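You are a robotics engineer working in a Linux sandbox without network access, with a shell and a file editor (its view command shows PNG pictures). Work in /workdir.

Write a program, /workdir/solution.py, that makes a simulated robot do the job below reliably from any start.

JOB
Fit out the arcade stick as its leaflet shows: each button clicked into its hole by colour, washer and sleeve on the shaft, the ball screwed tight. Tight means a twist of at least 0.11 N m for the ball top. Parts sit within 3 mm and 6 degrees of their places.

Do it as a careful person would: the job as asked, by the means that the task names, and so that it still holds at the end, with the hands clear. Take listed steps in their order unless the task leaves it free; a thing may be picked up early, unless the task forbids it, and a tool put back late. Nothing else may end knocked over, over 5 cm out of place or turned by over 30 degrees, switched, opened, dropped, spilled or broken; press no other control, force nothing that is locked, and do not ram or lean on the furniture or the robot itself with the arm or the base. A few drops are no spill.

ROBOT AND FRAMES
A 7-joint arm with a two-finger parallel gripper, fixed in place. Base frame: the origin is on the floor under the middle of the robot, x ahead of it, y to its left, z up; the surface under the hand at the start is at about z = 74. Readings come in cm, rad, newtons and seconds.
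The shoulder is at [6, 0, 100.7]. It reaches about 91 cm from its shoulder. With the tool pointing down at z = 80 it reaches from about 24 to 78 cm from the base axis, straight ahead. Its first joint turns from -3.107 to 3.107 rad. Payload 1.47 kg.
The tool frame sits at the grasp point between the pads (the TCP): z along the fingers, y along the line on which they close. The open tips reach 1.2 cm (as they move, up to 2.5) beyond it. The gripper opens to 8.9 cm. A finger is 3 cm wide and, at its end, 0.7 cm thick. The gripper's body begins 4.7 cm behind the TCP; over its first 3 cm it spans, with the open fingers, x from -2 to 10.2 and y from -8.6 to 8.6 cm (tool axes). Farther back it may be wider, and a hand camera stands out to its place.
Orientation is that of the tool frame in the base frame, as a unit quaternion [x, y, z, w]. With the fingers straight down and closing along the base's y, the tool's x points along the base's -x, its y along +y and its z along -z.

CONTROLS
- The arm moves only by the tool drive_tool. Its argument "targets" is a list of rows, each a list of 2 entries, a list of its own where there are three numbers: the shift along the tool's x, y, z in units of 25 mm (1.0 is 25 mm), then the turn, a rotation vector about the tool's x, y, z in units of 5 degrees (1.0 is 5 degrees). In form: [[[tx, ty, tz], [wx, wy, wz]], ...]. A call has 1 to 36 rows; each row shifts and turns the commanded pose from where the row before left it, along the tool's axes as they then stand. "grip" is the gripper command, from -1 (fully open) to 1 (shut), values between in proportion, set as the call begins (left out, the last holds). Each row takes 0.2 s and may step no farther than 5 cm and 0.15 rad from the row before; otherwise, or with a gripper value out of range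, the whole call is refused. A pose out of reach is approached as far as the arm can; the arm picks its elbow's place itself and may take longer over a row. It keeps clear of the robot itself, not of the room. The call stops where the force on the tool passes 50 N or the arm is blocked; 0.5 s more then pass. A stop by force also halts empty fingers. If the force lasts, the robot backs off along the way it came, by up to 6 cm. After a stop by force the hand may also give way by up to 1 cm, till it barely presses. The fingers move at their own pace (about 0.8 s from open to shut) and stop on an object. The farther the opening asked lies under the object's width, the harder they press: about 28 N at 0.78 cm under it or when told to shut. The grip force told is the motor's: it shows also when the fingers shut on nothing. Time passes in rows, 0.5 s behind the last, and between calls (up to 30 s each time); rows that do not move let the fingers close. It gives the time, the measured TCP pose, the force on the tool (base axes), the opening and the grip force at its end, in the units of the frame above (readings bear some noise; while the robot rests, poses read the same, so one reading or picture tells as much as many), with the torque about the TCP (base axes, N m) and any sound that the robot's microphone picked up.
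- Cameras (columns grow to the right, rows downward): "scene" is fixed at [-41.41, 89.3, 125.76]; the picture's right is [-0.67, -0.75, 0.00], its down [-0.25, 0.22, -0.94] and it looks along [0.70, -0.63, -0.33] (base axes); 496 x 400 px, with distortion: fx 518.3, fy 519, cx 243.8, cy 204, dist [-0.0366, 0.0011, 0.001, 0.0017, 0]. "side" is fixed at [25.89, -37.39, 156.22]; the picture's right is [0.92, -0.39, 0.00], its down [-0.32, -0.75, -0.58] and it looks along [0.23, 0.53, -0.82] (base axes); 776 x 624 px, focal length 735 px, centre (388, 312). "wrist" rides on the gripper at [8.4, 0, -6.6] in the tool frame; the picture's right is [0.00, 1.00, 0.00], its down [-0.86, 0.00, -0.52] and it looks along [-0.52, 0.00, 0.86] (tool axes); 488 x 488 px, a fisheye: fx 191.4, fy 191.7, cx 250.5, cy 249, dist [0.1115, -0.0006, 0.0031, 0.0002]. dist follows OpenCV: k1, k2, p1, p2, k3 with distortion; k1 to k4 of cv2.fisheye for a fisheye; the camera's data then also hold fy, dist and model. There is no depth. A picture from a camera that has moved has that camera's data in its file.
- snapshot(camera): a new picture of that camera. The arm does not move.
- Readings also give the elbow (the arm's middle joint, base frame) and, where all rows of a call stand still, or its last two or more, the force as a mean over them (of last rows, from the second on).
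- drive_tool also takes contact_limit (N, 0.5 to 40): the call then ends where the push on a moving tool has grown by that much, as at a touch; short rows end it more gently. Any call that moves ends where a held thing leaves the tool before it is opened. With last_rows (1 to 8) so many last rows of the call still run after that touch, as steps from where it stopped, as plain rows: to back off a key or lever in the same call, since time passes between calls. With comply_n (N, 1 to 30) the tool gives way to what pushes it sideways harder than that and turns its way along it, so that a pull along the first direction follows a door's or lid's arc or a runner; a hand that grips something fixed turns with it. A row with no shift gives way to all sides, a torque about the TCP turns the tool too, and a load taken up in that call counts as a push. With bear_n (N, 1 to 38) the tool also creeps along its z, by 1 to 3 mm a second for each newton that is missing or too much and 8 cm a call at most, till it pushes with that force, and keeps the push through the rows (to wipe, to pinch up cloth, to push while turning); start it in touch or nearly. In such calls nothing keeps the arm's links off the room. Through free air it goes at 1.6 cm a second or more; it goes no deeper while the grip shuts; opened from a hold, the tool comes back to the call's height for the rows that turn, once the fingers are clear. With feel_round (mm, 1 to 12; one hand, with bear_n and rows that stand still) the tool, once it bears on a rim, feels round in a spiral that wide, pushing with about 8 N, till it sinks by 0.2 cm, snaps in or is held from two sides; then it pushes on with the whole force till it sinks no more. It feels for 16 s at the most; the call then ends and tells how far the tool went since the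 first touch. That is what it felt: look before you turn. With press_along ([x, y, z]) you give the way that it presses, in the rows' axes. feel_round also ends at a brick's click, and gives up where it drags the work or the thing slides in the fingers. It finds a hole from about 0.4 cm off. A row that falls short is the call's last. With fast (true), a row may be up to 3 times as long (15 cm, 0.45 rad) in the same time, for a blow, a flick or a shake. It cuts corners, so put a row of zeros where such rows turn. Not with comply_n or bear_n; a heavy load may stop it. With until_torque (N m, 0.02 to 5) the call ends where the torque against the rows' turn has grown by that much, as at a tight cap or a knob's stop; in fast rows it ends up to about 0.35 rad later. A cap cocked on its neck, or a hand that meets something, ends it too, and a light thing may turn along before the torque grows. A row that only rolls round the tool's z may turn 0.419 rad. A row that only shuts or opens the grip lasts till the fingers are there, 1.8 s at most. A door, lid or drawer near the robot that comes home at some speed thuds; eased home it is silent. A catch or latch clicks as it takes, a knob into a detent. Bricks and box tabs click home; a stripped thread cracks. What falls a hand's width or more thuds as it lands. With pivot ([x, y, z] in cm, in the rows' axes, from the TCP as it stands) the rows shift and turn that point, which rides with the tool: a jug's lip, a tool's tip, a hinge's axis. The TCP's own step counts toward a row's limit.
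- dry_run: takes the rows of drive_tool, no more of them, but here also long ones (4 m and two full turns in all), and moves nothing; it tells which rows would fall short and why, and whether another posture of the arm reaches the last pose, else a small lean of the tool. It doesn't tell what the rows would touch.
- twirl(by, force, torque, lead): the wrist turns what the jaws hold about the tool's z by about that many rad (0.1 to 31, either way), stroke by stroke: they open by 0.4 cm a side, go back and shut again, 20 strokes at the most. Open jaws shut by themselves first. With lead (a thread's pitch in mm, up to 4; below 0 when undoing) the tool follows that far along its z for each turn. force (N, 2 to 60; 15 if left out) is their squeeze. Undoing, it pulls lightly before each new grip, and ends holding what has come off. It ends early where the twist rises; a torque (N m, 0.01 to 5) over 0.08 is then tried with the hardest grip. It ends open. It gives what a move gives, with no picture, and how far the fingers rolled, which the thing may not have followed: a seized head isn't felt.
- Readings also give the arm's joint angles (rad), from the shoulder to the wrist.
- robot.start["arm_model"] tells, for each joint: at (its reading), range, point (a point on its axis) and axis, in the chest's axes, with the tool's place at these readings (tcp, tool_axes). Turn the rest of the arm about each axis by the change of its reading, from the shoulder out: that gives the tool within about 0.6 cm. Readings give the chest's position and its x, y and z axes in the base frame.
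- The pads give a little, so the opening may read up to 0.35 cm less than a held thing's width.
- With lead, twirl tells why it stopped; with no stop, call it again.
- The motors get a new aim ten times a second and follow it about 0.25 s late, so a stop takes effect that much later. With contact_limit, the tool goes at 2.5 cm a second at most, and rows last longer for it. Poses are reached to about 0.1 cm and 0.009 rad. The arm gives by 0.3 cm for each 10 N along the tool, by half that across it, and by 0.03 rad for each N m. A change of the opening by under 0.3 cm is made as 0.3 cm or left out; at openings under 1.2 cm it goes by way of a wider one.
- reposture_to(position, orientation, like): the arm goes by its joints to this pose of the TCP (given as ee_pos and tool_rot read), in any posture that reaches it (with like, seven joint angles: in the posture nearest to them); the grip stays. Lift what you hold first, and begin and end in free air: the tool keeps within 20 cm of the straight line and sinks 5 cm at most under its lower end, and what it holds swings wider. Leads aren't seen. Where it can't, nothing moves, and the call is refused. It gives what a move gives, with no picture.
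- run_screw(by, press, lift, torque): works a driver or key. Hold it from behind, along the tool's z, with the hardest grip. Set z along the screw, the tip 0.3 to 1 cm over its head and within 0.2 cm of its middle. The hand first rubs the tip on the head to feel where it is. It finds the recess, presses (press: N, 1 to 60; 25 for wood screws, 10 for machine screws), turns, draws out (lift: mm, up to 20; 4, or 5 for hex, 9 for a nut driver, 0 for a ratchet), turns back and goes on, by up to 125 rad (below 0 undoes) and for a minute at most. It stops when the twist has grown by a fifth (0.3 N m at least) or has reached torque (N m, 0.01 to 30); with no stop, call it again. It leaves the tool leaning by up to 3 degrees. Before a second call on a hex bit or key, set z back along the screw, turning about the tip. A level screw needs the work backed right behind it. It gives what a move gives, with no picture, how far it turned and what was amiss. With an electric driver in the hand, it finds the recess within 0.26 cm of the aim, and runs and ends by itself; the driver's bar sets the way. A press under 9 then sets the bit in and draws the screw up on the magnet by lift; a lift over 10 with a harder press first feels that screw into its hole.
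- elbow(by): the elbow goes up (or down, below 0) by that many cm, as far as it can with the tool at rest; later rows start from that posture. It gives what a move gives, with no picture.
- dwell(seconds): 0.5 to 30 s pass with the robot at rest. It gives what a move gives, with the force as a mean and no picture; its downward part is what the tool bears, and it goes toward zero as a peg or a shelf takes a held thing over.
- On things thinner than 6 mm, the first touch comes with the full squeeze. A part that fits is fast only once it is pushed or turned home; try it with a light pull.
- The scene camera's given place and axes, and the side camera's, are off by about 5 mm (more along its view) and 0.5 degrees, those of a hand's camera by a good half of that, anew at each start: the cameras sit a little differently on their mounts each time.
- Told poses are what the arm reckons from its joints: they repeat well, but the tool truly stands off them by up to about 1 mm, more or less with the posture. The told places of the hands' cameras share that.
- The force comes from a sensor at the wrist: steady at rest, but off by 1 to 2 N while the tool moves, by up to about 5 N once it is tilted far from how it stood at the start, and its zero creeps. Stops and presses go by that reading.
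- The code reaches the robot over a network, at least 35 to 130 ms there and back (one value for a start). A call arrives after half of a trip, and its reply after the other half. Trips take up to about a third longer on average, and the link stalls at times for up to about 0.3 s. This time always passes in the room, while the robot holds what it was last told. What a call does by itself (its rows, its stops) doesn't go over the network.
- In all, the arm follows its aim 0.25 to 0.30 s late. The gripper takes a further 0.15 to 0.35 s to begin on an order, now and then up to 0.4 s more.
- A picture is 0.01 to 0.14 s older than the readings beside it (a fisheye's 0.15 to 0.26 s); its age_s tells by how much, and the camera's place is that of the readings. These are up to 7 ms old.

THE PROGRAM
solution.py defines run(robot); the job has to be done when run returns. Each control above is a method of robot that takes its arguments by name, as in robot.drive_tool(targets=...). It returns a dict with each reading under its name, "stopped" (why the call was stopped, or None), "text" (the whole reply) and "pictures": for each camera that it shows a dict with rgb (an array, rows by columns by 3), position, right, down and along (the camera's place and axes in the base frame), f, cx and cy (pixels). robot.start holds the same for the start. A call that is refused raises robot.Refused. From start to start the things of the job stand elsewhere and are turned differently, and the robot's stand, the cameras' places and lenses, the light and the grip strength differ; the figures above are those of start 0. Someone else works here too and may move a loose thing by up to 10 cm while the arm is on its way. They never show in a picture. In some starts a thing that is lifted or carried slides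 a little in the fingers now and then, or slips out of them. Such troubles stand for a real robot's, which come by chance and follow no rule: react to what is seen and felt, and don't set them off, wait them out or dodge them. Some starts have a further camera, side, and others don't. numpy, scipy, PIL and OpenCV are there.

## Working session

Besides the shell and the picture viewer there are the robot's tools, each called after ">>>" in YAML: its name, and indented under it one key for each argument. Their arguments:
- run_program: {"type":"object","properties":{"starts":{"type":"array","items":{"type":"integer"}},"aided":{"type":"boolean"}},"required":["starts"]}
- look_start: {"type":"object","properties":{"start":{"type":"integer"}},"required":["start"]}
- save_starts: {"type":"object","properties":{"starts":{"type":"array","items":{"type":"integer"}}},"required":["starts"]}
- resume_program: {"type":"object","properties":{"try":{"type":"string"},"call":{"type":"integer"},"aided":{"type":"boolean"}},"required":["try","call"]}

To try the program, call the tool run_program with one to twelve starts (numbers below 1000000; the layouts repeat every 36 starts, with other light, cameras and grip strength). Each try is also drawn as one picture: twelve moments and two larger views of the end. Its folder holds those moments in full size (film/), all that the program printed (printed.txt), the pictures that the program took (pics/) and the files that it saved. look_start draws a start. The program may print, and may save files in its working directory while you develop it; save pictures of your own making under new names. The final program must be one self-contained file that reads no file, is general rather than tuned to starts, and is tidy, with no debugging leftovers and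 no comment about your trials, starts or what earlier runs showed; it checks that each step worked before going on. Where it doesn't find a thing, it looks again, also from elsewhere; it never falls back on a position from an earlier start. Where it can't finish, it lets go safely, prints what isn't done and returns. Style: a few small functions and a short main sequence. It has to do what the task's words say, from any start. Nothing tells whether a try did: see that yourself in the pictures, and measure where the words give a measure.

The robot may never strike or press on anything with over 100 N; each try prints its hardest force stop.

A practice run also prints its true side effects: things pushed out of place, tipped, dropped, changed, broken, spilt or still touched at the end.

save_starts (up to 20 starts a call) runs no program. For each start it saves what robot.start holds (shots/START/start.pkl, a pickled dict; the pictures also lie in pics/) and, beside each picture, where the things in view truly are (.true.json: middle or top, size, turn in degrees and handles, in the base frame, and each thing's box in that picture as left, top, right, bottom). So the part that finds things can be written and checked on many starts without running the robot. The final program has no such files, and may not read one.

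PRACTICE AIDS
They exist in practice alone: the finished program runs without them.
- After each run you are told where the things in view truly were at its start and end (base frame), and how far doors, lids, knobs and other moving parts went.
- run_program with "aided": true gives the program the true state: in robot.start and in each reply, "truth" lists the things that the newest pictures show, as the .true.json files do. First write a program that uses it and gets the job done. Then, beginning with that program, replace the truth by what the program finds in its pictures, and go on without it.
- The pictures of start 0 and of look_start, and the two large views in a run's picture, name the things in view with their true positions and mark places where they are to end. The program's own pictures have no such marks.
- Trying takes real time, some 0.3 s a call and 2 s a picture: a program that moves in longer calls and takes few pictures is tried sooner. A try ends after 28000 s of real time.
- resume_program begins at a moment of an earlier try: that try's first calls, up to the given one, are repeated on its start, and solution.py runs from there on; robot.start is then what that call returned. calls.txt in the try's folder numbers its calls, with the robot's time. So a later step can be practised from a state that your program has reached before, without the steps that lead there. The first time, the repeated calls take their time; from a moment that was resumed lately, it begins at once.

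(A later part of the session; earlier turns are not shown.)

>>> run_program:
  starts: [28,38,54,69,39,40,41,42,43,44,45,46]

```text
start 28: the program ran to its end; ended at 768 s after 424 calls; force stops 0; side effects: none; picture: runs/029_start28/film.png
truly, at the start (base frame, cm): arcade stick case middle [37.5, 57.4, 78.7], turned -46.0 degrees; dust washer middle [19.2, 71.6, 75.3], turned -45.0 degrees; shaft sleeve middle [25.7, 74.7, 75.6], turned 121.0 degrees; red arcade button middle [56.9, 33.4, 75.8], turned -51.0 degrees; yellow arcade button middle [42.7, 30.6, 75.8], turned -51.0 degrees; green arcade button middle [51.9, 29.3, 75.8], turned -51.0 degrees; blue arcade button middle [57.6, 42.7, 75.8], turned -51.0 degrees; blue arcade button middle [46.9, 25.3, 75.8], turned -51.0 degrees; green arcade button middle [52.6, 38.7, 75.8], turned -51.0 degrees; red arcade button middle [47.6, 34.6, 75.8], turned -51.0 degrees; yellow arcade button middle [61.8, 37.4, 75.8], turned -51.0 degrees; small white button middle [10.2, 62.5, 75.8], turned -45.0 degrees; ball top middle [14.6, 66.9, 76.0], turned -45.0 degrees; button tray middle [52.2, 34.0, 74.5], turned -51.0 degrees
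truly, at the end (base frame, cm): arcade stick case middle [37.5, 57.4, 78.7], turned -46.0 degrees; dust washer middle [30.8, 63.8, 79.9], turned -56.0 degrees; shaft sleeve middle [30.8, 63.7, 81.2], turned 109.0 degrees; red arcade button middle [37.6, 58.7, 79.3], turned -24.0 degrees; yellow arcade button middle [43.3, 48.3, 79.3], turned -36.0 degrees; green arcade button middle [38.4, 54.1, 79.3], turned -24.0 degrees; blue arcade button middle [46.2, 51.1, 79.3], turned -37.0 degrees; blue arcade button middle [34.8, 55.9, 79.3], turned -22.0 degrees; green arcade button middle [43.9, 54.2, 79.3], turned -34.0 degrees; red arcade button middle [41.1, 51.4, 79.3], turned -33.0 degrees; yellow arcade button middle [41.3, 56.9, 79.3], turned -28.0 degrees; small white button middle [41.4, 63.7, 79.3], turned -21.0 degrees; ball top middle [30.8, 63.7, 84.1], turned -63.0 degrees; lever tray middle [17.0, 69.3, 74.6], turned -45.0 degrees; duster middle [31.7, 89.3, 76.1], its own corners [[32.0, 84.4, 74.1], [40.4, 85.4, 74.1], [31.7, 82.1, 74.1], [33.9, 96.6, 74.1]], 18% lying open; leaflet middle [67.0, 63.2, 87.3], turned -40.0 degrees
The arcade stick is fitted out.

start 38: the program ran to its end; ended at 751 s after 439 calls; force stops 0; side effects: none; picture: runs/029_start38/film.png
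truly, at the start (base frame, cm): arcade stick case middle [48.4, 14.7, 78.7], turned -91.0 degrees; dust washer middle [49.2, 37.0, 75.3], turned -90.0 degrees; shaft sleeve middle [53.3, 38.1, 75.6], turned 95.0 degrees; red arcade button middle [49.2, -17.4, 75.8], turned -90.0 degrees; yellow arcade button middle [36.4, -10.6, 75.8], turned -90.0 degrees; green arcade button middle [42.8, -17.4, 75.8], turned -90.0 degrees; blue arcade button middle [55.6, -10.6, 75.8], turned -90.0 degrees; blue arcade button middle [36.4, -17.4, 75.8], turned -90.0 degrees; green arcade button middle [49.2, -10.6, 75.8], turned -90.0 degrees; red arcade button middle [42.8, -10.6, 75.8], turned -90.0 degrees; yellow arcade button middle [55.6, -17.4, 75.8], turned -90.0 degrees; small white button middle [36.4, 37.0, 75.8], turned -90.0 degrees; ball top middle [42.6, 37.0, 76.0], turned -90.0 degrees; lever tray middle [46.0, 37.0, 74.6], turned -90.0 degrees; duster middle [70.5, 40.7, 76.1], its own corners [[67.4, 37.1, 74.1], [74.0, 31.8, 74.1], [65.4, 35.6, 74.1], [77.3, 44.4, 74.1]], 18% lying open
truly, at the end (base frame, cm): arcade stick case middle [48.4, 14.7, 78.7], turned -91.0 degrees; dust washer middle [48.0, 23.9, 79.9], turned -101.0 degrees; shaft sleeve middle [48.1, 23.9, 81.2], turned 21.0 degrees; red arcade button middle [46.7, 7.9, 79.3], turned -58.0 degrees; yellow arcade button middle [46.1, 4.1, 79.3], turned -62.0 degrees; green arcade button middle [46.7, 11.7, 79.3], turned -48.0 degrees; blue arcade button middle [50.1, 4.1, 79.3], turned -73.0 degrees; blue arcade button middle [45.4, 15.5, 79.3], turned -36.0 degrees; green arcade button middle [50.7, 7.9, 79.3], turned -67.0 degrees; red arcade button middle [49.4, 15.5, 79.3], turned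 -57.0 degrees; yellow arcade button middle [50.7, 11.7, 79.3], turned -61.0 degrees; small white button middle [55.6, 16.4, 79.3], turned -122.0 degrees; ball top middle [48.1, 23.9, 84.1], turned -80.0 degrees; lever tray middle [46.0, 37.0, 74.6], turned -90.0 degrees; leaflet middle [73.7, 6.0, 87.3], turned -94.0 degrees; duster middle [70.5, 40.7, 76.1], its own corners [[67.4, 37.1, 74.1], [74.0, 31.8, 74.1], [65.4, 35.6, 74.1], [77.3, 44.4, 74.1]], 18% lying open
The arcade stick is fitted out.

start 54: the program ran to its end; ended at 794 s after 433 calls; force stops 0; side effects: none; picture: runs/029_start54/film.png
truly, at the start (base frame, cm): arcade stick case middle [33.9, 58.5, 78.7], turned -50.0 degrees; dust washer middle [15.7, 75.1, 75.3], turned -45.0 degrees; shaft sleeve middle [24.5, 78.3, 75.6], turned 59.0 degrees; red arcade button middle [56.0, 37.4, 75.8], turned -42.0 degrees; yellow arcade button middle [42.4, 32.5, 75.8], turned -42.0 degrees; green arcade button middle [51.7, 32.6, 75.8], turned -42.0 degrees; blue arcade button middle [55.3, 46.7, 75.8], turned -42.0 degrees; blue arcade button middle [47.4, 27.9, 75.8], turned -42.0 degrees; green arcade button middle [51.0, 42.0, 75.8], turned -42.0 degrees; red arcade button middle [46.7, 37.2, 75.8], turned -42.0 degrees; yellow arcade button middle [60.3, 42.1, 75.8], turned -42.0 degrees; small white button middle [6.6, 66.0, 75.8], turned -45.0 degrees; ball top middle [11.0, 70.4, 76.0], turned -45.0 degrees
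truly, at the end (base frame, cm): arcade stick case middle [33.9, 58.5, 78.7], turned -50.0 degrees; dust washer middle [27.7, 65.3, 79.9], turned -56.0 degrees; shaft sleeve middle [27.7, 65.3, 81.2], turned 80.0 degrees; red arcade button middle [37.0, 52.2, 79.3], turned -17.0 degrees; yellow arcade button middle [39.0, 48.9, 79.3], turned -27.0 degrees; green arcade button middle [34.6, 55.2, 79.3], turned -13.0 degrees; blue arcade button middle [42.1, 51.5, 79.3], turned -39.0 degrees; blue arcade button middle [31.1, 57.2, 79.3], turned -10.0 degrees; green arcade button middle [40.1, 54.8, 79.3], turned -23.0 degrees; red arcade button middle [34.2, 59.7, 79.3], turned -21.0 degrees; yellow arcade button middle [37.7, 57.7, 79.3], turned -17.0 degrees; small white button middle [38.3, 64.5, 79.3], turned -124.0 degrees; ball top middle [27.7, 65.3, 84.1], turned 31.0 degrees; lever tray middle [13.4, 72.8, 74.6], turned -45.0 degrees; leaflet middle [55.0, 73.6, 87.3], turned -43.0 degrees; duster middle [28.1, 92.8, 76.1], its own corners [[28.5, 88.0, 74.1], [36.9, 89.0, 74.1], [28.2, 85.6, 74.1], [30.4, 100.2, 74.1]], 18% lying open
The arcade stick is fitted out.

start 69: the program ran to its end; ended at 783 s after 456 calls; force stops 0; side effects: none; picture: runs/029_start69/film.png
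truly, at the start (base frame, cm): arcade stick case middle [27.4, 60.6, 78.7], turned -49.0 degrees; dust washer middle [8.6, 75.1, 75.3], turned -45.0 degrees; shaft sleeve middle [15.3, 80.8, 75.6], turned -109.0 degrees; red arcade button middle [46.3, 36.9, 75.8], turned -51.0 degrees; yellow arcade button middle [32.0, 34.2, 75.8], turned -51.0 degrees; green arcade button middle [41.3, 32.9, 75.8], turned -51.0 degrees; blue arcade button middle [47.0, 46.2, 75.8], turned -51.0 degrees; blue arcade button middle [36.3, 28.9, 75.8], turned -51.0 degrees; green arcade button middle [42.0, 42.2, 75.8], turned -51.0 degrees; red arcade button middle [37.0, 38.2, 75.8], turned -51.0 degrees; yellow arcade button middle [51.3, 40.9, 75.8], turned -51.0 degrees; small white button middle [-0.4, 66.0, 75.8], turned -45.0 degrees; ball top middle [4.0, 70.4, 76.0], turned -45.0 degrees
truly, at the end (base frame, cm): arcade stick case middle [27.3, 60.5, 78.7], turned -49.0 degrees; dust washer middle [21.1, 67.3, 79.9], turned -56.0 degrees; shaft sleeve middle [21.1, 67.3, 81.2], turned -88.0 degrees; red arcade button middle [27.6, 61.8, 79.3], turned -22.0 degrees; yellow arcade button middle [32.6, 51.1, 79.3], turned -40.0 degrees; green arcade button middle [28.1, 57.2, 79.3], turned -24.0 degrees; blue arcade button middle [35.6, 53.7, 79.3], turned -41.0 degrees; blue arcade button middle [24.6, 59.2, 79.3], turned -22.0 degrees; green arcade button middle [33.6, 57.0, 79.3], turned -40.0 degrees; red arcade button middle [30.6, 54.3, 79.3], turned -40.0 degrees; yellow arcade button middle [31.1, 59.8, 79.3], turned -25.0 degrees; small white button middle [31.6, 66.6, 79.3], turned -44.0 degrees; ball top middle [21.1, 67.3, 84.1], turned 113.0 degrees; lever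 tray middle [6.4, 72.8, 74.6], turned -45.0 degrees; duster middle [21.1, 92.8, 76.1], its own corners [[21.4, 88.0, 74.1], [29.8, 89.0, 74.1], [21.1, 85.6, 74.1], [23.3, 100.2, 74.1]], 18% lying open; leaflet middle [51.9, 75.8, 87.3], turned -42.0 degrees
Trying again: the red button is not there at a closer look.
The arcade stick is fitted out.

start 39: the program ran to its end; ended at 805 s after 451 calls; force stops 0; side effects: none; picture: runs/029_start39/film.png
truly, at the start (base frame, cm): arcade stick case middle [46.4, 23.7, 78.7], turned -91.0 degrees; dust washer middle [44.2, 47.0, 75.3], turned -90.0 degrees; shaft sleeve middle [50.2, 47.0, 75.6], turned -90.0 degrees; red arcade button middle [44.1, -8.1, 75.8], turned -93.0 degrees; yellow arcade button middle [31.7, -0.7, 75.8], turned -93.0 degrees; green arcade button middle [37.7, -7.8, 75.8], turned -93.0 degrees; blue arcade button middle [50.8, -1.6, 75.8], turned -93.0 degrees; blue arcade button middle [31.3, -7.5, 75.8], turned -93.0 degrees; green arcade button middle [44.4, -1.3, 75.8], turned -93.0 degrees; red arcade button middle [38.1, -1.0, 75.8], turned -93.0 degrees; yellow arcade button middle [50.5, -8.4, 75.8], turned -93.0 degrees; small white button middle [31.4, 47.0, 75.8], turned -90.0 degrees; ball top middle [37.6, 47.0, 76.0], turned -90.0 degrees; lever tray middle [41.0, 47.0, 74.6], turned -90.0 degrees; leaflet middle [73.7, 12.6, 87.3], turned -79.0 degrees; duster middle [65.5, 50.8, 76.1], its own corners [[62.3, 47.1, 74.1], [69.0, 41.8, 74.1], [60.4, 45.6, 74.1], [72.3, 54.4, 74.1]], 18% lying open
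truly, at the end (base frame, cm): arcade stick case middle [46.4, 23.7, 78.7], turned -91.0 degrees; dust washer middle [46.2, 32.9, 79.9], turned -102.0 degrees; shaft sleeve middle [46.3, 32.9, 81.2], turned -57.0 degrees; red arcade button middle [44.7, 16.9, 79.3], turned -52.0 degrees; yellow arcade button middle [44.0, 13.2, 79.3], turned -86.0 degrees; green arcade button middle [48.7, 16.8, 79.3], turned -55.0 degrees; blue arcade button middle [43.4, 24.6, 79.3], turned -54.0 degrees; blue arcade button middle [48.0, 13.1, 79.3], turned -58.0 degrees; green arcade button middle [44.7, 20.7, 79.3], turned -66.0 degrees; red arcade button middle [47.4, 24.5, 79.3], turned -64.0 degrees; yellow arcade button middle [48.7, 20.6, 79.3], turned -60.0 degrees; small white button middle [53.7, 25.3, 79.3], turned -120.0 degrees; ball top middle [46.2, 32.9, 84.1], turned -93.0 degrees; lever tray middle [41.0, 47.0, 74.6], turned -90.0 degrees; duster middle [65.5, 50.8, 76.1], its own corners [[62.3, 47.1, 74.1], [69.0, 41.8, 74.1], [60.4, 45.6, 74.1], [72.3, 54.4, 74.1]], 18% lying open; leaflet middle [73.7, 12.6, 87.3], turned -79.0 degrees
Trying again: the red button is not there at a closer look.
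The arcade stick is fitted out.

start 40: the program ran to its end; ended at 845 s after 474 calls; force stops 0; side effects: none; picture: runs/029_start40/film.png
truly, at the start (base frame, cm): arcade stick case middle [24.9, 50.1, 78.7], turned -52.0 degrees; dust washer middle [8.6, 68.0, 75.3], turned -45.0 degrees; shaft sleeve middle [10.8, 80.7, 74.6], turned -165.0 degrees; red arcade button middle [49.3, 29.6, 75.8], turned -39.0 degrees; yellow arcade button middle [35.9, 24.0, 75.8], turned -39.0 degrees; green arcade button middle [45.2, 24.6, 75.8], turned -39.0 degrees; blue arcade button middle [48.1, 38.8, 75.8], turned -39.0 degrees; blue arcade button middle [41.2, 19.7, 75.8], turned -39.0 degrees; green arcade button middle [44.0, 33.9, 75.8], turned -39.0 degrees; red arcade button middle [40.0, 28.9, 75.8], turned -39.0 degrees; yellow arcade button middle [53.3, 34.5, 75.8], turned -39.0 degrees; small white button middle [-0.4, 59.0, 75.8], turned -45.0 degrees; ball top middle [4.0, 63.4, 76.0], turned -45.0 degrees; button tray middle [44.6, 29.3, 74.5], turned -39.0 degrees; battery cell middle [64.1, 22.6, 74.9], turned -45.0 degrees; battery cell middle [67.0, 25.4, 74.9], turned -45.0 degrees
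truly, at the end (base frame, cm): arcade stick case middle [24.9, 50.1, 78.7], turned -53.0 degrees; dust washer middle [19.0, 57.2, 79.9], turned -56.0 degrees; shaft sleeve middle [19.0, 57.2, 81.2], turned -113.0 degrees; red arcade button middle [27.8, 43.7, 79.3], turned -8.0 degrees; yellow arcade button middle [28.6, 49.2, 79.3], turned -12.0 degrees; green arcade button middle [30.9, 46.2, 79.3], turned -11.0 degrees; blue arcade button middle [32.8, 42.8, 79.3], turned -26.0 degrees; blue arcade button middle [22.0, 48.9, 79.3], turned 6.0 degrees; green arcade button middle [25.4, 46.8, 79.3], turned -18.0 degrees; red arcade button middle [25.2, 51.4, 79.3], turned -7.0 degrees; yellow arcade button middle [29.6, 40.4, 79.3], turned -18.0 degrees; small white button middle [29.5, 55.9, 79.3], turned -78.0 degrees; ball top middle [19.0, 57.2, 84.1], turned -64.0 degrees; lever tray middle [6.4, 65.8, 74.6], turned -45.0 degrees; duster middle [21.1, 85.7, 76.1], its own corners [[21.4, 80.9, 74.1], [29.8, 81.9, 74.1], [21.1, 78.5, 74.1], [23.3, 93.1, 74.1]], 18% lying open; leaflet middle [55.1, 57.9, 87.3], turned -38.0 degrees
The arcade stick is fitted out.

start 41: the program ran to its end; ended at 749 s after 423 calls; force stops 0; side effects: none; picture: runs/029_start41/film.png
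truly, at the start (base frame, cm): arcade stick case middle [50.3, 13.4, 78.7], turned -87.0 degrees; dust washer middle [49.2, 37.0, 75.3], turned -90.0 degrees; shaft sleeve middle [54.7, 44.6, 75.2], turned 29.0 degrees; red arcade button middle [48.9, -17.3, 75.8], turned -98.0 degrees; yellow arcade button middle [37.3, -8.7, 75.8], turned -98.0 degrees; green arcade button middle [42.6, -16.4, 75.8], turned -98.0 degrees; blue arcade button middle [56.3, -11.5, 75.8], turned -98.0 degrees; blue arcade button middle [36.3, -15.4, 75.8], turned -98.0 degrees; green arcade button middle [49.9, -10.6, 75.8], turned -98.0 degrees; red arcade button middle [43.6, -9.6, 75.8], turned -98.0 degrees; yellow arcade button middle [55.3, -18.2, 75.8], turned -98.0 degrees; small white button middle [36.4, 37.0, 75.8], turned -90.0 degrees; ball top middle [42.6, 37.0, 76.0], turned -90.0 degrees; lever tray middle [46.0, 37.0, 74.6], turned -90.0 degrees; duster middle [70.5, 40.8, 76.1], its own corners [[67.3, 37.1, 74.1], [74.0, 31.9, 74.1], [65.4, 35.6, 74.1], [77.3, 44.4, 74.1]], 18% lying open; leaflet middle [79.3, 6.3, 87.3], turned -107.0 degrees
truly, at the end (base frame, cm): arcade stick case middle [50.2, 13.4, 78.7], turned -87.0 degrees; dust washer middle [49.4, 22.5, 79.9], turned -104.0 degrees; shaft sleeve middle [49.4, 22.5, 81.2], turned -16.0 degrees; red arcade button middle [51.2, 14.2, 79.3], turned -59.0 degrees; yellow arcade button middle [48.5, 2.7, 79.3], turned -81.0 degrees; green arcade button middle [48.8, 10.3, 79.3], turned -60.0 degrees; blue arcade button middle [52.5, 2.9, 79.3], turned -82.0 degrees; blue arcade button middle [47.2, 14.0, 79.3], turned -52.0 degrees; green arcade button middle [53.0, 6.7, 79.3], turned -78.0 degrees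; red arcade button middle [49.0, 6.5, 79.3], turned -76.0 degrees; yellow arcade button middle [52.8, 10.5, 79.3], turned -63.0 degrees; small white button middle [57.4, 15.5, 79.3], turned -123.0 degrees; ball top middle [49.4, 22.5, 84.1], turned 54.0 degrees; lever tray middle [46.0, 37.0, 74.6], turned -90.0 degrees; leaflet middle [79.3, 6.3, 87.3], turned -107.0 degrees; duster middle [70.5, 40.8, 76.1], its own corners [[67.3, 37.1, 74.1], [74.0, 31.9, 74.1], [65.4, 35.6, 74.1], [77.3, 44.4, 74.1]], 18% lying open
The arcade stick is fitted out.

start 42: the program ran to its end; ended at 730 s after 425 calls; force stops 0; side effects: none; picture: runs/029_start42/film.png
truly, at the start (base frame, cm): arcade stick case middle [26.4, 51.2, 78.7], turned -33.0 degrees; dust washer middle [8.6, 68.0, 75.3], turned -45.0 degrees; shaft sleeve middle [8.5, 79.8, 75.2], turned -65.0 degrees; red arcade button middle [49.0, 30.2, 75.8], turned -50.0 degrees; yellow arcade button middle [34.8, 27.2, 75.8], turned -50.0 degrees; green arcade button middle [44.1, 26.1, 75.8], turned -50.0 degrees; blue arcade button middle [49.5, 39.6, 75.8], turned -50.0 degrees; blue arcade button middle [39.2, 22.0, 75.8], turned -50.0 degrees; green arcade button middle [44.6, 35.4, 75.8], turned -50.0 degrees; red arcade button middle [39.7, 31.3, 75.8], turned -50.0 degrees; yellow arcade button middle [53.9, 34.4, 75.8], turned -50.0 degrees; small white button middle [-0.4, 59.0, 75.8], turned -45.0 degrees; ball top middle [4.0, 63.4, 76.0], turned -45.0 degrees; button tray middle [44.3, 30.8, 74.5], turned -50.0 degrees; battery cell middle [64.1, 22.6, 74.9], turned -45.0 degrees; battery cell middle [67.0, 25.4, 74.9], turned -45.0 degrees
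truly, at the end (base frame, cm): arcade stick case middle [26.4, 51.2, 78.7], turned -33.0 degrees; dust washer middle [18.6, 56.0, 79.9], turned -40.0 degrees; shaft sleeve middle [18.5, 56.0, 81.2], turned -34.0 degrees; red arcade button middle [26.3, 52.5, 79.3], turned -17.0 degrees; yellow arcade button middle [34.1, 43.5, 79.3], turned -36.0 degrees; green arcade button middle [28.1, 48.2, 79.3], turned -20.0 degrees; blue arcade button middle [36.3, 46.9, 79.3], turned -34.0 degrees; blue arcade button middle [24.1, 49.2, 79.3], turned -16.0 degrees; green arcade button middle [33.4, 49.5, 79.3], turned -30.0 degrees; red arcade button middle [31.2, 46.1, 79.3], turned -30.0 degrees; yellow arcade button middle [30.3, 51.6, 79.3], turned -20.0 degrees; small white button middle [28.9, 58.2, 79.3], turned -70.0 degrees; ball top middle [18.5, 56.0, 84.1], turned -35.0 degrees; lever tray middle [6.4, 65.8, 74.6], turned -45.0 degrees; leaflet middle [51.6, 67.5, 87.3], turned -54.0 degrees; duster middle [21.1, 85.7, 76.1], its own corners [[21.4, 80.9, 74.1], [29.8, 81.9, 74.1], [21.1, 78.5, 74.1], [23.3, 93.1, 74.1]], 18% lying open
The arcade stick is fitted out.

start 43: the program ran to its end; ended at 858 s after 508 calls; force stops 0; side effects: none; picture: runs/029_start43/film.png
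truly, at the start (base frame, cm): arcade stick case middle [52.0, 24.5, 78.7], turned -92.0 degrees; dust washer middle [49.2, 47.0, 75.3], turned -90.0 degrees; shaft sleeve middle [56.4, 48.5, 75.6], turned -9.0 degrees; red arcade button middle [50.2, -8.5, 75.8], turned -89.0 degrees; yellow arcade button middle [37.3, -1.9, 75.8], turned -89.0 degrees; green arcade button middle [43.8, -8.6, 75.8], turned -89.0 degrees; blue arcade button middle [56.5, -1.6, 75.8], turned -89.0 degrees; blue arcade button middle [37.4, -8.7, 75.8], turned -89.0 degrees; green arcade button middle [50.1, -1.7, 75.8], turned -89.0 degrees; red arcade button middle [43.7, -1.8, 75.8], turned -89.0 degrees; yellow arcade button middle [56.6, -8.4, 75.8], turned -89.0 degrees; small white button middle [36.4, 47.0, 75.8], turned -90.0 degrees; ball top middle [42.6, 47.0, 76.0], turned -90.0 degrees; leaflet middle [75.0, 12.7, 87.3], turned -93.0 degrees; button tray middle [46.9, -5.2, 74.5], turned -89.0 degrees; lever tray middle [46.0, 47.0, 74.6], turned -90.0 degrees
truly, at the end (base frame, cm): arcade stick case middle [52.0, 24.5, 78.7], turned -92.0 degrees; dust washer middle [51.9, 33.7, 79.9], turned -88.0 degrees; shaft sleeve middle [51.8, 33.7, 81.2], turned -115.0 degrees; red arcade button middle [50.2, 17.8, 79.3], turned -55.0 degrees; yellow arcade button middle [49.5, 14.0, 79.3], turned -76.0 degrees; green arcade button middle [50.3, 21.6, 79.3], turned -49.0 degrees; blue arcade button middle [53.5, 13.9, 79.3], turned -69.0 degrees; blue arcade button middle [49.0, 25.4, 79.3], turned -45.0 degrees; green arcade button middle [54.2, 17.7, 79.3], turned -65.0 degrees; red arcade button middle [53.0, 25.3, 79.3], turned -58.0 degrees; yellow arcade button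 middle [54.3, 21.5, 79.3], turned -61.0 degrees; small white button middle [59.2, 26.1, 79.3], turned -122.0 degrees; ball top middle [51.8, 33.7, 84.1], turned 146.0 degrees; lever tray middle [46.0, 47.0, 74.6], turned -90.0 degrees; leaflet middle [75.0, 12.7, 87.3], turned -93.0 degrees; duster middle [70.5, 50.8, 76.1], its own corners [[67.3, 47.1, 74.1], [74.0, 41.9, 74.1], [65.4, 45.6, 74.1], [77.3, 54.4, 74.1]], 18% lying open
Trying again: the ball top is not where it was.
The arcade stick is fitted out.

start 44: the program ran to its end; ended at 757 s after 425 calls; force stops 0; side effects: none; picture: runs/029_start44/film.png
truly, at the start (base frame, cm): arcade stick case middle [45.7, 21.9, 78.7], turned -89.0 degrees; dust washer middle [44.2, 47.0, 75.3], turned -90.0 degrees; shaft sleeve middle [51.0, 54.1, 75.2], turned -96.0 degrees; red arcade button middle [44.2, -9.2, 75.8], turned -90.0 degrees; yellow arcade button middle [31.4, -2.5, 75.8], turned -90.0 degrees; green arcade button middle [37.8, -9.3, 75.8], turned -90.0 degrees; blue arcade button middle [50.6, -2.4, 75.8], turned -90.0 degrees; blue arcade button middle [31.4, -9.3, 75.8], turned -90.0 degrees; green arcade button middle [44.2, -2.4, 75.8], turned -90.0 degrees; red arcade button middle [37.8, -2.5, 75.8], turned -90.0 degrees; yellow arcade button middle [50.6, -9.2, 75.8], turned -90.0 degrees; small white button middle [31.4, 47.0, 75.8], turned -90.0 degrees; ball top middle [37.6, 47.0, 76.0], turned -90.0 degrees; lever tray middle [41.0, 47.0, 74.6], turned -90.0 degrees; leaflet middle [69.3, 9.8, 87.3], turned -90.0 degrees
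truly, at the end (base frame, cm): arcade stick case middle [45.6, 21.9, 78.7], turned -89.0 degrees; dust washer middle [45.1, 31.1, 79.9], turned -104.0 degrees; shaft sleeve middle [45.1, 31.1, 81.2], turned -41.0 degrees; red arcade button middle [46.6, 22.7, 79.3], turned -47.0 degrees; yellow arcade button middle [43.6, 11.2, 79.3], turned -69.0 degrees; green arcade button middle [44.1, 18.9, 79.3], turned -46.0 degrees; blue arcade button middle [47.6, 11.3, 79.3], turned -71.0 degrees; blue arcade button middle [42.6, 22.6, 79.3], turned -35.0 degrees; green arcade button middle [48.1, 15.1, 79.3], turned -66.0 degrees; red arcade button middle [44.1, 15.1, 79.3], turned -64.0 degrees; yellow arcade button middle [48.1, 18.9, 79.3], turned -54.0 degrees; small white button middle [52.8, 23.8, 79.3], turned -126.0 degrees; ball top middle [45.1, 31.1, 84.1], turned 133.0 degrees; lever tray middle [41.0, 47.0, 74.6], turned -90.0 degrees; duster middle [65.5, 50.8, 76.1], its own corners [[62.3, 47.1, 74.1], [69.0, 41.8, 74.1], [60.4, 45.6, 74.1], [72.3, 54.4, 74.1]], 18% lying open; leaflet middle [69.3, 9.8, 87.3], turned -90.0 degrees
The arcade stick is fitted out.

start 45: the program ran to its end; ended at 761 s after 441 calls; force stops 0; side effects: none; picture: runs/029_start45/film.png
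truly, at the start (base frame, cm): arcade stick case middle [43.8, 10.8, 78.7], turned -86.0 degrees; dust washer middle [44.2, 37.0, 75.3], turned -90.0 degrees; shaft sleeve middle [52.5, 36.8, 75.6], turned -111.0 degrees; red arcade button middle [43.9, -18.6, 75.8], turned -86.0 degrees; yellow arcade button middle [30.6, -12.7, 75.8], turned -86.0 degrees; green arcade button middle [37.5, -19.0, 75.8], turned -86.0 degrees; blue arcade button middle [49.8, -11.4, 75.8], turned -86.0 degrees; blue arcade button middle [31.1, -19.5, 75.8], turned -86.0 degrees; green arcade button middle [43.4, -11.8, 75.8], turned -86.0 degrees; red arcade button middle [37.0, -12.3, 75.8], turned -86.0 degrees; yellow arcade button middle [50.2, -18.2, 75.8], turned -86.0 degrees; small white button middle [31.4, 37.0, 75.8], turned -90.0 degrees; ball top middle [37.6, 37.0, 76.0], turned -90.0 degrees; battery cell middle [51.3, -34.4, 74.9], turned -90.0 degrees; button tray middle [40.4, -15.4, 74.5], turned -86.0 degrees; battery cell middle [55.3, -34.4, 74.9], turned -90.0 degrees
truly, at the end (base frame, cm): arcade stick case middle [43.8, 10.8, 78.7], turned -86.0 degrees; dust washer middle [42.8, 20.0, 79.9], turned -106.0 degrees; shaft sleeve middle [42.8, 20.0, 81.2], turned -152.0 degrees; red arcade button middle [44.8, 11.7, 79.3], turned -41.0 degrees; yellow arcade button middle [42.3, 0.1, 79.3], turned -59.0 degrees; green arcade button middle [42.4, 7.7, 79.3], turned -46.0 degrees; blue arcade button middle [46.3, 0.4, 79.3], turned -68.0 degrees; blue arcade button middle [40.8, 11.4, 79.3], turned -33.0 degrees; green arcade button middle [46.6, 4.2, 79.3], turned -61.0 degrees; red arcade button middle [42.6, 3.9, 79.3], turned -57.0 degrees; yellow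 arcade button middle [46.4, 8.0, 79.3], turned -56.0 degrees; small white button middle [50.9, 13.1, 79.3], turned -134.0 degrees; ball top middle [42.8, 20.0, 84.1], turned -112.0 degrees; lever tray middle [41.0, 37.0, 74.6], turned -90.0 degrees; leaflet middle [69.4, -3.5, 87.3], turned -91.0 degrees; duster middle [65.5, 40.7, 76.1], its own corners [[62.4, 37.1, 74.1], [69.0, 31.8, 74.1], [60.4, 35.6, 74.1], [72.3, 44.4, 74.1]], 18% lying open
The arcade stick is fitted out.

start 46: the program ran to its end; ended at 804 s after 440 calls; force stops 0; side effects: none; picture: runs/029_start46/film.png
truly, at the start (base frame, cm): arcade stick case middle [36.3, 44.7, 78.7], turned -46.0 degrees; dust washer middle [15.7, 61.0, 75.3], turned -45.0 degrees; shaft sleeve middle [17.0, 65.6, 75.6], turned -38.0 degrees; red arcade button middle [56.5, 22.1, 75.8], turned -46.0 degrees; yellow arcade button middle [42.6, 18.1, 75.8], turned -46.0 degrees; green arcade button middle [51.9, 17.7, 75.8], turned -46.0 degrees; blue arcade button middle [56.4, 31.5, 75.8], turned -46.0 degrees; blue arcade button middle [47.3, 13.2, 75.8], turned -46.0 degrees; green arcade button middle [51.8, 27.0, 75.8], turned -46.0 degrees; red arcade button middle [47.2, 22.6, 75.8], turned -46.0 degrees; yellow arcade button middle [61.1, 26.6, 75.8], turned -46.0 degrees; small white button middle [6.6, 51.9, 75.8], turned -45.0 degrees; ball top middle [11.0, 56.3, 76.0], turned -45.0 degrees; button tray middle [51.9, 22.4, 74.5], turned -46.0 degrees; leaflet middle [62.5, 51.5, 87.3], turned -45.0 degrees
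truly, at the end (base frame, cm): arcade stick case middle [36.3, 44.7, 78.7], turned -46.0 degrees; dust washer middle [29.6, 51.1, 79.9], turned -69.0 degrees; shaft sleeve middle [29.6, 51.1, 81.2], turned -68.0 degrees; red arcade button middle [36.5, 46.0, 79.3], turned -12.0 degrees; yellow arcade button middle [42.0, 35.5, 79.3], turned -31.0 degrees; green arcade button middle [37.2, 41.4, 79.3], turned -14.0 degrees; blue arcade button middle [44.9, 38.3, 79.3], turned -39.0 degrees; blue arcade button middle [33.6, 43.2, 79.3], turned -4.0 degrees; green arcade button middle [42.7, 41.4, 79.3], turned -28.0 degrees; red arcade button middle [39.8, 38.7, 79.3], turned -28.0 degrees; yellow arcade button middle [40.1, 44.2, 79.3], turned -17.0 degrees; small white button middle [40.3, 51.0, 79.3], turned -83.0 degrees; ball top middle [29.7, 51.1, 84.1], turned -68.0 degrees; lever tray middle [13.4, 58.7, 74.6], turned -45.0 degrees; leaflet middle [62.5, 51.5, 87.3], turned -45.0 degrees; duster middle [28.1, 78.7, 76.1], its own corners [[28.5, 73.8, 74.1], [36.9, 74.8, 74.1], [28.2, 71.5, 74.1], [30.4, 86.0, 74.1]], 18% lying open
The arcade stick is fitted out.
```

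```bash
cd /workdir && ls && cat build.sh && wc -l dev/p1.py dev/p2.py dev/p3.py dev/dbg.py && cat dev/p1.py
```

```text
build.sh
dev
pics
runs
shots
solution.py
start0
tmp
#!/bin/sh
cd /workdir; cat dev/p1.py dev/p2.py dev/p3.py > dev/cur.py
if [ "$1" = final ]; then cp dev/cur.py solution.py; else cat dev/cur.py $1 dev/dbg.py > solution.py; fi
python3 -c "import ast;ast.parse(open('solution.py').read())" && python3 -c "import solution" ; rm -rf __pycache__
  315 dev/p1.py
  284 dev/p2.py
  620 dev/p3.py
   54 dev/dbg.py
 1273 total
"""Fit out the arcade stick: nine buttons, dust washer, shaft sleeve and ball top.

Lengths are in cm, angles in rad. Everything is found with the wrist camera, whose
mounting error is first measured on the hole pattern of the case.
"""
import itertools
from contextlib import suppress
from dataclasses import dataclass, replace
from functools import cache

import cv2
import numpy as np
from scipy.ndimage import gaussian_filter1d, map_coordinates, maximum_filter
from scipy.optimize import least_squares
from scipy.spatial.transform import Rotation

UP = np.array([0.0, 0.0, 1.0])

# The robot; the camera's place is given in the tool frame.
SHOULDER = np.array([6.0, 0.0, 100.7])
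UPPER_ARM, FOREARM, LONGEST_STRETCH = 29.8, 35.1, 63.8
CAMERA = np.array([8.4, 0.0, -6.6])
FULL_OPENING, FINGER_PLAY = 8.9, 0.9
TILT_RANGE = (-0.87, 1.2)
TABLE_GUESS = 74.0

# The case: x runs from the lever to the buttons, y towards the START button.
CASE_HALF = np.array([15.0, 10.0])
CASE_HEIGHT, BUTTON_HEIGHT = 5.8, 0.9
SHAFT, SHAFT_HEIGHT = (-9.2, -0.4), 3.6
BIG_HOLES = [(-0.8, 1.0), (3.0, 2.4), (6.8, 2.4), (10.6, 1.8),
             (-0.8, -3.0), (3.0, -1.6), (6.8, -1.6), (10.6, -2.2)]
START_HOLE = (-1.8, 7.2)
MIDDLE = (3.0, 0.0)  # of the hole pattern
FREE_SPOTS = [(-9.0, -6.8), (7.5, 7.0), (3.0, -7.0), (-9.0, 6.5)]
TRAY_FLOOR, RAIL_HEIGHT = 0.4, 1.2


class Failed(Exception):
    """A step could not be done."""


class Mishap(Failed):
    """Something went amiss that a new attempt may put right."""


# ---------------------------------------------------------------- geometry

def unit(v):
    return v / np.maximum(np.linalg.norm(v, axis=-1, keepdims=True), 1e-9)


def wrap(angle):
    return (angle + np.pi) % (2 * np.pi) - np.pi


def heading(angle):
    return np.stack([np.cos(angle), np.sin(angle), 0 * angle], -1)


def bearing(p):
    """Direction of a point as seen from the shoulder."""
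    return np.arctan2(p[1] - SHOULDER[1], p[0] - SHOULDER[0])


def tool_axes(yaw, tilt=0.0):
    """Fingers down with the camera on the side `yaw`; a positive tilt raises the camera."""
    upright = np.column_stack([heading(yaw), heading(yaw - np.pi / 2), -UP])
    return upright @ Rotation.from_rotvec([0, tilt, 0]).as_matrix()


def tip_reach(opening):
    """How far the finger tips stand beyond the TCP."""
    return np.interp(opening, [0, 1.4, 3.3, 4.5, 6.0, 8.9], [2.47, 2.53, 2.5, 2.37, 2.14, 1.27])


def posture(p, yaw, tilt):
    """How far the wrist is from the shoulder, and how much it is bent, with the tool at this pose."""
    along = tool_axes(yaw, tilt)[:, 2]
    flange = p - 24.7 * along - SHOULDER
    ahead, aside = flange @ along, np.linalg.norm(np.cross(flange, along)) - 7.6
    stretch = np.hypot(ahead, aside)
    cosine = (FOREARM ** 2 + stretch ** 2 - UPPER_ARM ** 2) / (2 * FOREARM * stretch)
    return stretch, np.arctan2(aside, ahead) - np.arccos(min(cosine, 1)) - 0.22


def reachable(p, yaw, tilt=0.0):
    """True if the arm gets there unstretched, its wrist bent and its last joint clear of the stops."""
    stretch, bend = posture(p, yaw, tilt)
    return 17 < stretch < LONGEST_STRETCH and bend > 0.1 and abs(wrap(yaw - bearing(p))) < 2.6


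def within_reach(p, yaw, tilt=0.0):
    """The position, drawn in towards the robot as far as need be."""
    while posture(p, yaw, tilt)[0] > LONGEST_STRETCH:
        p = p - heading(bearing(p))
    return p


def ring(centre, radius, count=40):
    """Points and tangents of a level circle."""
    angles = np.linspace(0, 2 * np.pi, count, endpoint=False)
    return centre + radius * heading(angles), heading(angles + np.pi / 2)


def frame_round(axis):
    """Some set of axes whose third one is `axis`."""
    axis = unit(axis)
    first = unit(np.cross(np.eye(3)[abs(axis).argmin()], axis))
    return np.column_stack([first, np.cross(axis, first), axis])


def box_corners(xs, ys, zs):
    return np.array(list(itertools.product(xs, ys, zs)), float)


def join(pieces):
    return tuple(np.concatenate(column) for column in zip(*pieces))


# ---------------------------------------------------------------- the arm

class Arm:
    """Keeps the last readings and moves the tool in base coordinates."""

    def __init__(self, robot):
        self.robot = robot
        self.mount = np.zeros(6)
        self.heard = ""
        self.held = self.sight = None
        self.read(robot.start)

    def read(self, reply):
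        self.p = np.array(reply["ee_pos"], float)
        self.axes = Rotation.from_quat(reply["tool_rot"]).as_matrix()
        self.yaw = np.arctan2(self.axes[0, 1], -self.axes[1, 1])
        self.tilt = np.arctan2(self.axes[:, 2] @ heading(self.yaw), -self.axes[2, 2])
        self.opening = reply["opening"]
        self.stopped = reply["stopped"]
        self.heard += str(reply.get("heard") or "")
        self.joints = reply["joint angles"]
        self.reply = reply
        return not self.stopped

    def drive(self, rows, **options):
        return self.read(self.robot.drive_tool(targets=rows, **options))

    def rest(self, rows=1, **options):
        return self.drive([[[0, 0, 0], [0, 0, 0]]] * rows, **options)

    def grip(self, opening):
        self.rest(grip=float(np.clip(1 - 2 * opening / FULL_OPENING, -1, 1)))

    def move(self, p, yaw=None, tilt=None, step=3.0, **options):
        """Go straight to a pose, turning the way that the last joint allows. False if it falls short."""
        yaw = self.yaw if yaw is None else yaw
        tilt = self.tilt if tilt is None else tilt
        turn = (wrap(yaw - bearing(p)) - wrap(self.yaw - bearing(self.p))
                + wrap(bearing(p) - bearing(self.p)))
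        swing = np.hypot(turn, tilt - self.tilt)
        count = int(max(np.linalg.norm(p - self.p) / step, swing / 0.12)) + 1
        rows, axes = [], self.axes
        for share in np.arange(1, count + 1) / count:
            goal = tool_axes(self.yaw + share * turn, self.tilt + share * (tilt - self.tilt))
            shift = (p - self.p) @ axes / count / 2.5
            spin = Rotation.from_matrix(axes.T @ goal).as_rotvec(degrees=True) / 5
            rows.append([shift.tolist(), spin.tolist()])
            axes = goal
        unhindered = all(self.drive(rows[i:i + 36], **options) for i in range(0, count, 36))
        return unhindered and np.linalg.norm(self.p - p) < 0.5 and abs(wrap(self.yaw - yaw)) < 0.1

    def holds(self, shape, slack=0.8):
        """True if the fingers, told to squeeze, are kept about as far apart as that shape is wide."""
        return -slack < self.opening - shape.width < 0.15

    def look(self):
        self.rest()
        picture = self.robot.snapshot(camera="wrist")["pictures"]["wrist"]
        return View(picture, self)


# ---------------------------------------------------------------- pictures

def tint(log_rgb):
    red, green, blue = np.moveaxis(log_rgb, -1, 0)
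    return np.stack([red - green, blue - green, (red + green + blue) / 3], -1)


class View:
    """A picture of the wrist camera, with the camera's pose and the hand masked out."""

    def __init__(self, picture, arm):
        self.rgb = picture["rgb"].astype(np.float32)
        self.focal = np.array([picture["f"], picture["fy"]])
        self.centre = np.array([picture["cx"], picture["cy"]])
        self.lens = np.r_[np.array(picture["dist"])[::-1], 1]
        self.told_eye = np.array(picture["position"], float)
        self.told_axes = Rotation.from_matrix(
            np.array([picture[key] for key in ("right", "down", "along")])).as_matrix()
        self.tool, self.tool_axes = arm.p, arm.axes
        self.remount(arm.mount)
        self.clear = np.zeros(self.rgb.shape[:2], np.uint8)
        cv2.circle(self.clear, self.centre.astype(int).tolist(), len(self.clear) // 2 - 10, 1, -1)
        half, tip = arm.opening / 2, tip_reach(arm.opening)
        for side in (-1, 1):
            self.hide(box_corners((-1.6, 1.6), side * (half + np.array([-0.1, 0.9])), (-2, tip + 0.1)))
            self.hide(box_corners((-1.6, 1.8), side * (half + np.array([0, 2.2])), (-4, tip - 2)))
            self.hide(box_corners((-1.6, 1.8), side * (half + np.array([0, 5])), (-6, tip - 4.5)))
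        self.clear[int(self.project(self.tool + self.tool_axes @ [2.2, 0, -4.3])[1]):] = 0

    def remount(self, mount):
        """Correct the told pose by a shift and a turn in the camera's own axes."""
        self.eye = self.told_eye + mount[:3] @ self.told_axes
        self.axes = Rotation.from_rotvec(mount[3:]).as_matrix() @ self.told_axes

    def hide(self, tool_points):
        pixels = self.project(self.tool + tool_points @ self.tool_axes.T)
        cv2.fillConvexPoly(self.clear, cv2.convexHull(pixels.astype(np.int32)), 0)

    def project(self, points):
        q = (points - self.eye) @ self.axes.T
        off_axis = np.maximum(np.hypot(q[..., 0], q[..., 1]), 1e-9)
        angle = np.arctan2(off_axis, q[..., 2])
        bent = angle * np.polyval(self.lens, angle ** 2)
        return q[..., :2] * (bent / off_axis)[..., None] * self.focal + self.centre

    def crossing(self, points, height):
        """Where the sight lines through these points cross a level plane."""
        rays = points - self.eye
        return self.eye + rays * (height - self.eye[2]) / rays[..., 2:]

    def sample(self, pixels):
        return np.maximum(cv2.remap(self.rgb, pixels.astype(np.float32), None, cv2.INTER_CUBIC), 0)

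    def shows(self, pixels):
        return map_coordinates(self.clear, [pixels[..., 1], pixels[..., 0]], order=0) > 0

    def edges(self, points, tangents, reach):
        """The strongest edge across each point: its pixel, normal and contrast (0 if hidden)."""
        pixels = self.project(points)
        normals = unit(self.project(points + 0.01 * tangents) - pixels)[:, ::-1] * [1, -1]
        offsets = np.arange(-reach - 2, reach + 2.01, 0.25)
        light = (self.sample(pixels[:, None] + normals[:, None] * offsets[:, None]) / 255) ** 2.2
        slopes = np.linalg.norm(gaussian_filter1d(light, 2.5, axis=1, order=1), axis=2)
        slopes *= 1.8 / (light.mean((1, 2))[:, None] + 0.005)
        best = slopes[:, 8:-8].argmax(1) + 8
        before, peak, after = (slopes[np.arange(len(best)), best + i] for i in (-1, 0, 1))
        fine = np.clip((before - after) / np.minimum(before - 2 * peak + after, -1e-9) / 2, -1, 1)
        found = pixels + normals * (offsets[best] + fine / 4)[:, None]
        return found, normals, peak * (peak >= np.maximum(before, after)) * self.shows(pixels)


class Plan:
    """A view redrawn on a level plane, to search it for outlines of known size."""

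    def __init__(self, view, centre, half, cell):
        steps = np.arange(-half, half, cell)
        self.cell = cell
        self.points = centre + np.stack([*np.meshgrid(steps, steps), np.zeros((len(steps),) * 2)], -1)
        pixels = view.project(self.points)
        self.log = np.log(view.sample(pixels) + 12)
        gy, gx = np.gradient(cv2.GaussianBlur(self.log, None, 0.8), cell, axis=(0, 1))
        slope = gx + 1j * gy
        self.field = (slope ** 2).sum(2) / ((abs(slope) ** 2).sum(2) + 0.3 ** 2) * view.shows(pixels)

    def mean(self, width):
        """The log colour, averaged over squares of that width."""
        return cv2.blur(self.log, (int(width / self.cell) | 1,) * 2)

    def match(self, points, tangents):
        """For every cell, how well the edges run along this outline (at most 1)."""
        cells = np.round(points[:, :2] / self.cell).astype(int)
        size = abs(cells).max()
        kernel = np.zeros((2 * size + 1,) * 2, complex)
        np.add.at(kernel, tuple((cells + size).T[::-1]), -(tangents[:, 0] + 1j * tangents[:, 1]) ** 2)
        kernel /= (tangents[:, :2] ** 2).sum()
        return sum(cv2.filter2D(part(self.field).astype(np.float32), -1, part(kernel),
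                                borderType=cv2.BORDER_CONSTANT) for part in (np.real, np.imag))

    def peaks(self, score, least, count):
        """The best local maxima of a score map, as index pairs."""
        rows, columns = np.nonzero((score == maximum_filter(score, int(2 / self.cell))) & (score > least))
        order = np.argsort(-score[rows, columns])[:count]
        return list(zip(rows[order], columns[order]))


def fit_edges(views, outline, place, start, spread, reaches=(3, 2, 1.5)):
    """Adjust parameters until a model's edges lie on those of the pictures.

    outline(x, view) gives the model's points and tangents, place(x, view, points) puts them
    into the room. Returns the parameters and, per view, the share of points on an edge.
    """
    x = start = np.array(start, float)
    for reach in reaches:
        marks = []
        for view in views:
            points, tangents = outline(x, view)
            placed = place(x, view, points)
            found, normals, contrast = view.edges(placed, place(x, view, points + tangents) - placed, reach)
            marks.append((view, points, found, normals, np.clip(contrast / 0.06 - 0.25, 0, 1),
                          view.shows(view.project(placed))))

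        def gaps(x):
            return [np.sum((view.project(place(x, view, points)) - found) * normals, 1)
                    for view, points, found, normals, _, _ in marks]

        def residuals(x):
            softened = [mark[4] * np.sign(gap) * np.sqrt(np.log1p((gap / (0.25 * reach)) ** 2))
                        for mark, gap in zip(marks, gaps(x))]
            return np.concatenate(softened + [(x - start) / spread])

        x = least_squares(residuals, x, x_scale=spread, max_nfev=15).x
    shares = [np.sum((mark[4] > 0.2) & (abs(gap) < 1.1)) / max(mark[5].sum(), 0.4 * len(gap), 1)
              for mark, gap in zip(marks, gaps(x))]
    return x, np.array(shares)
```

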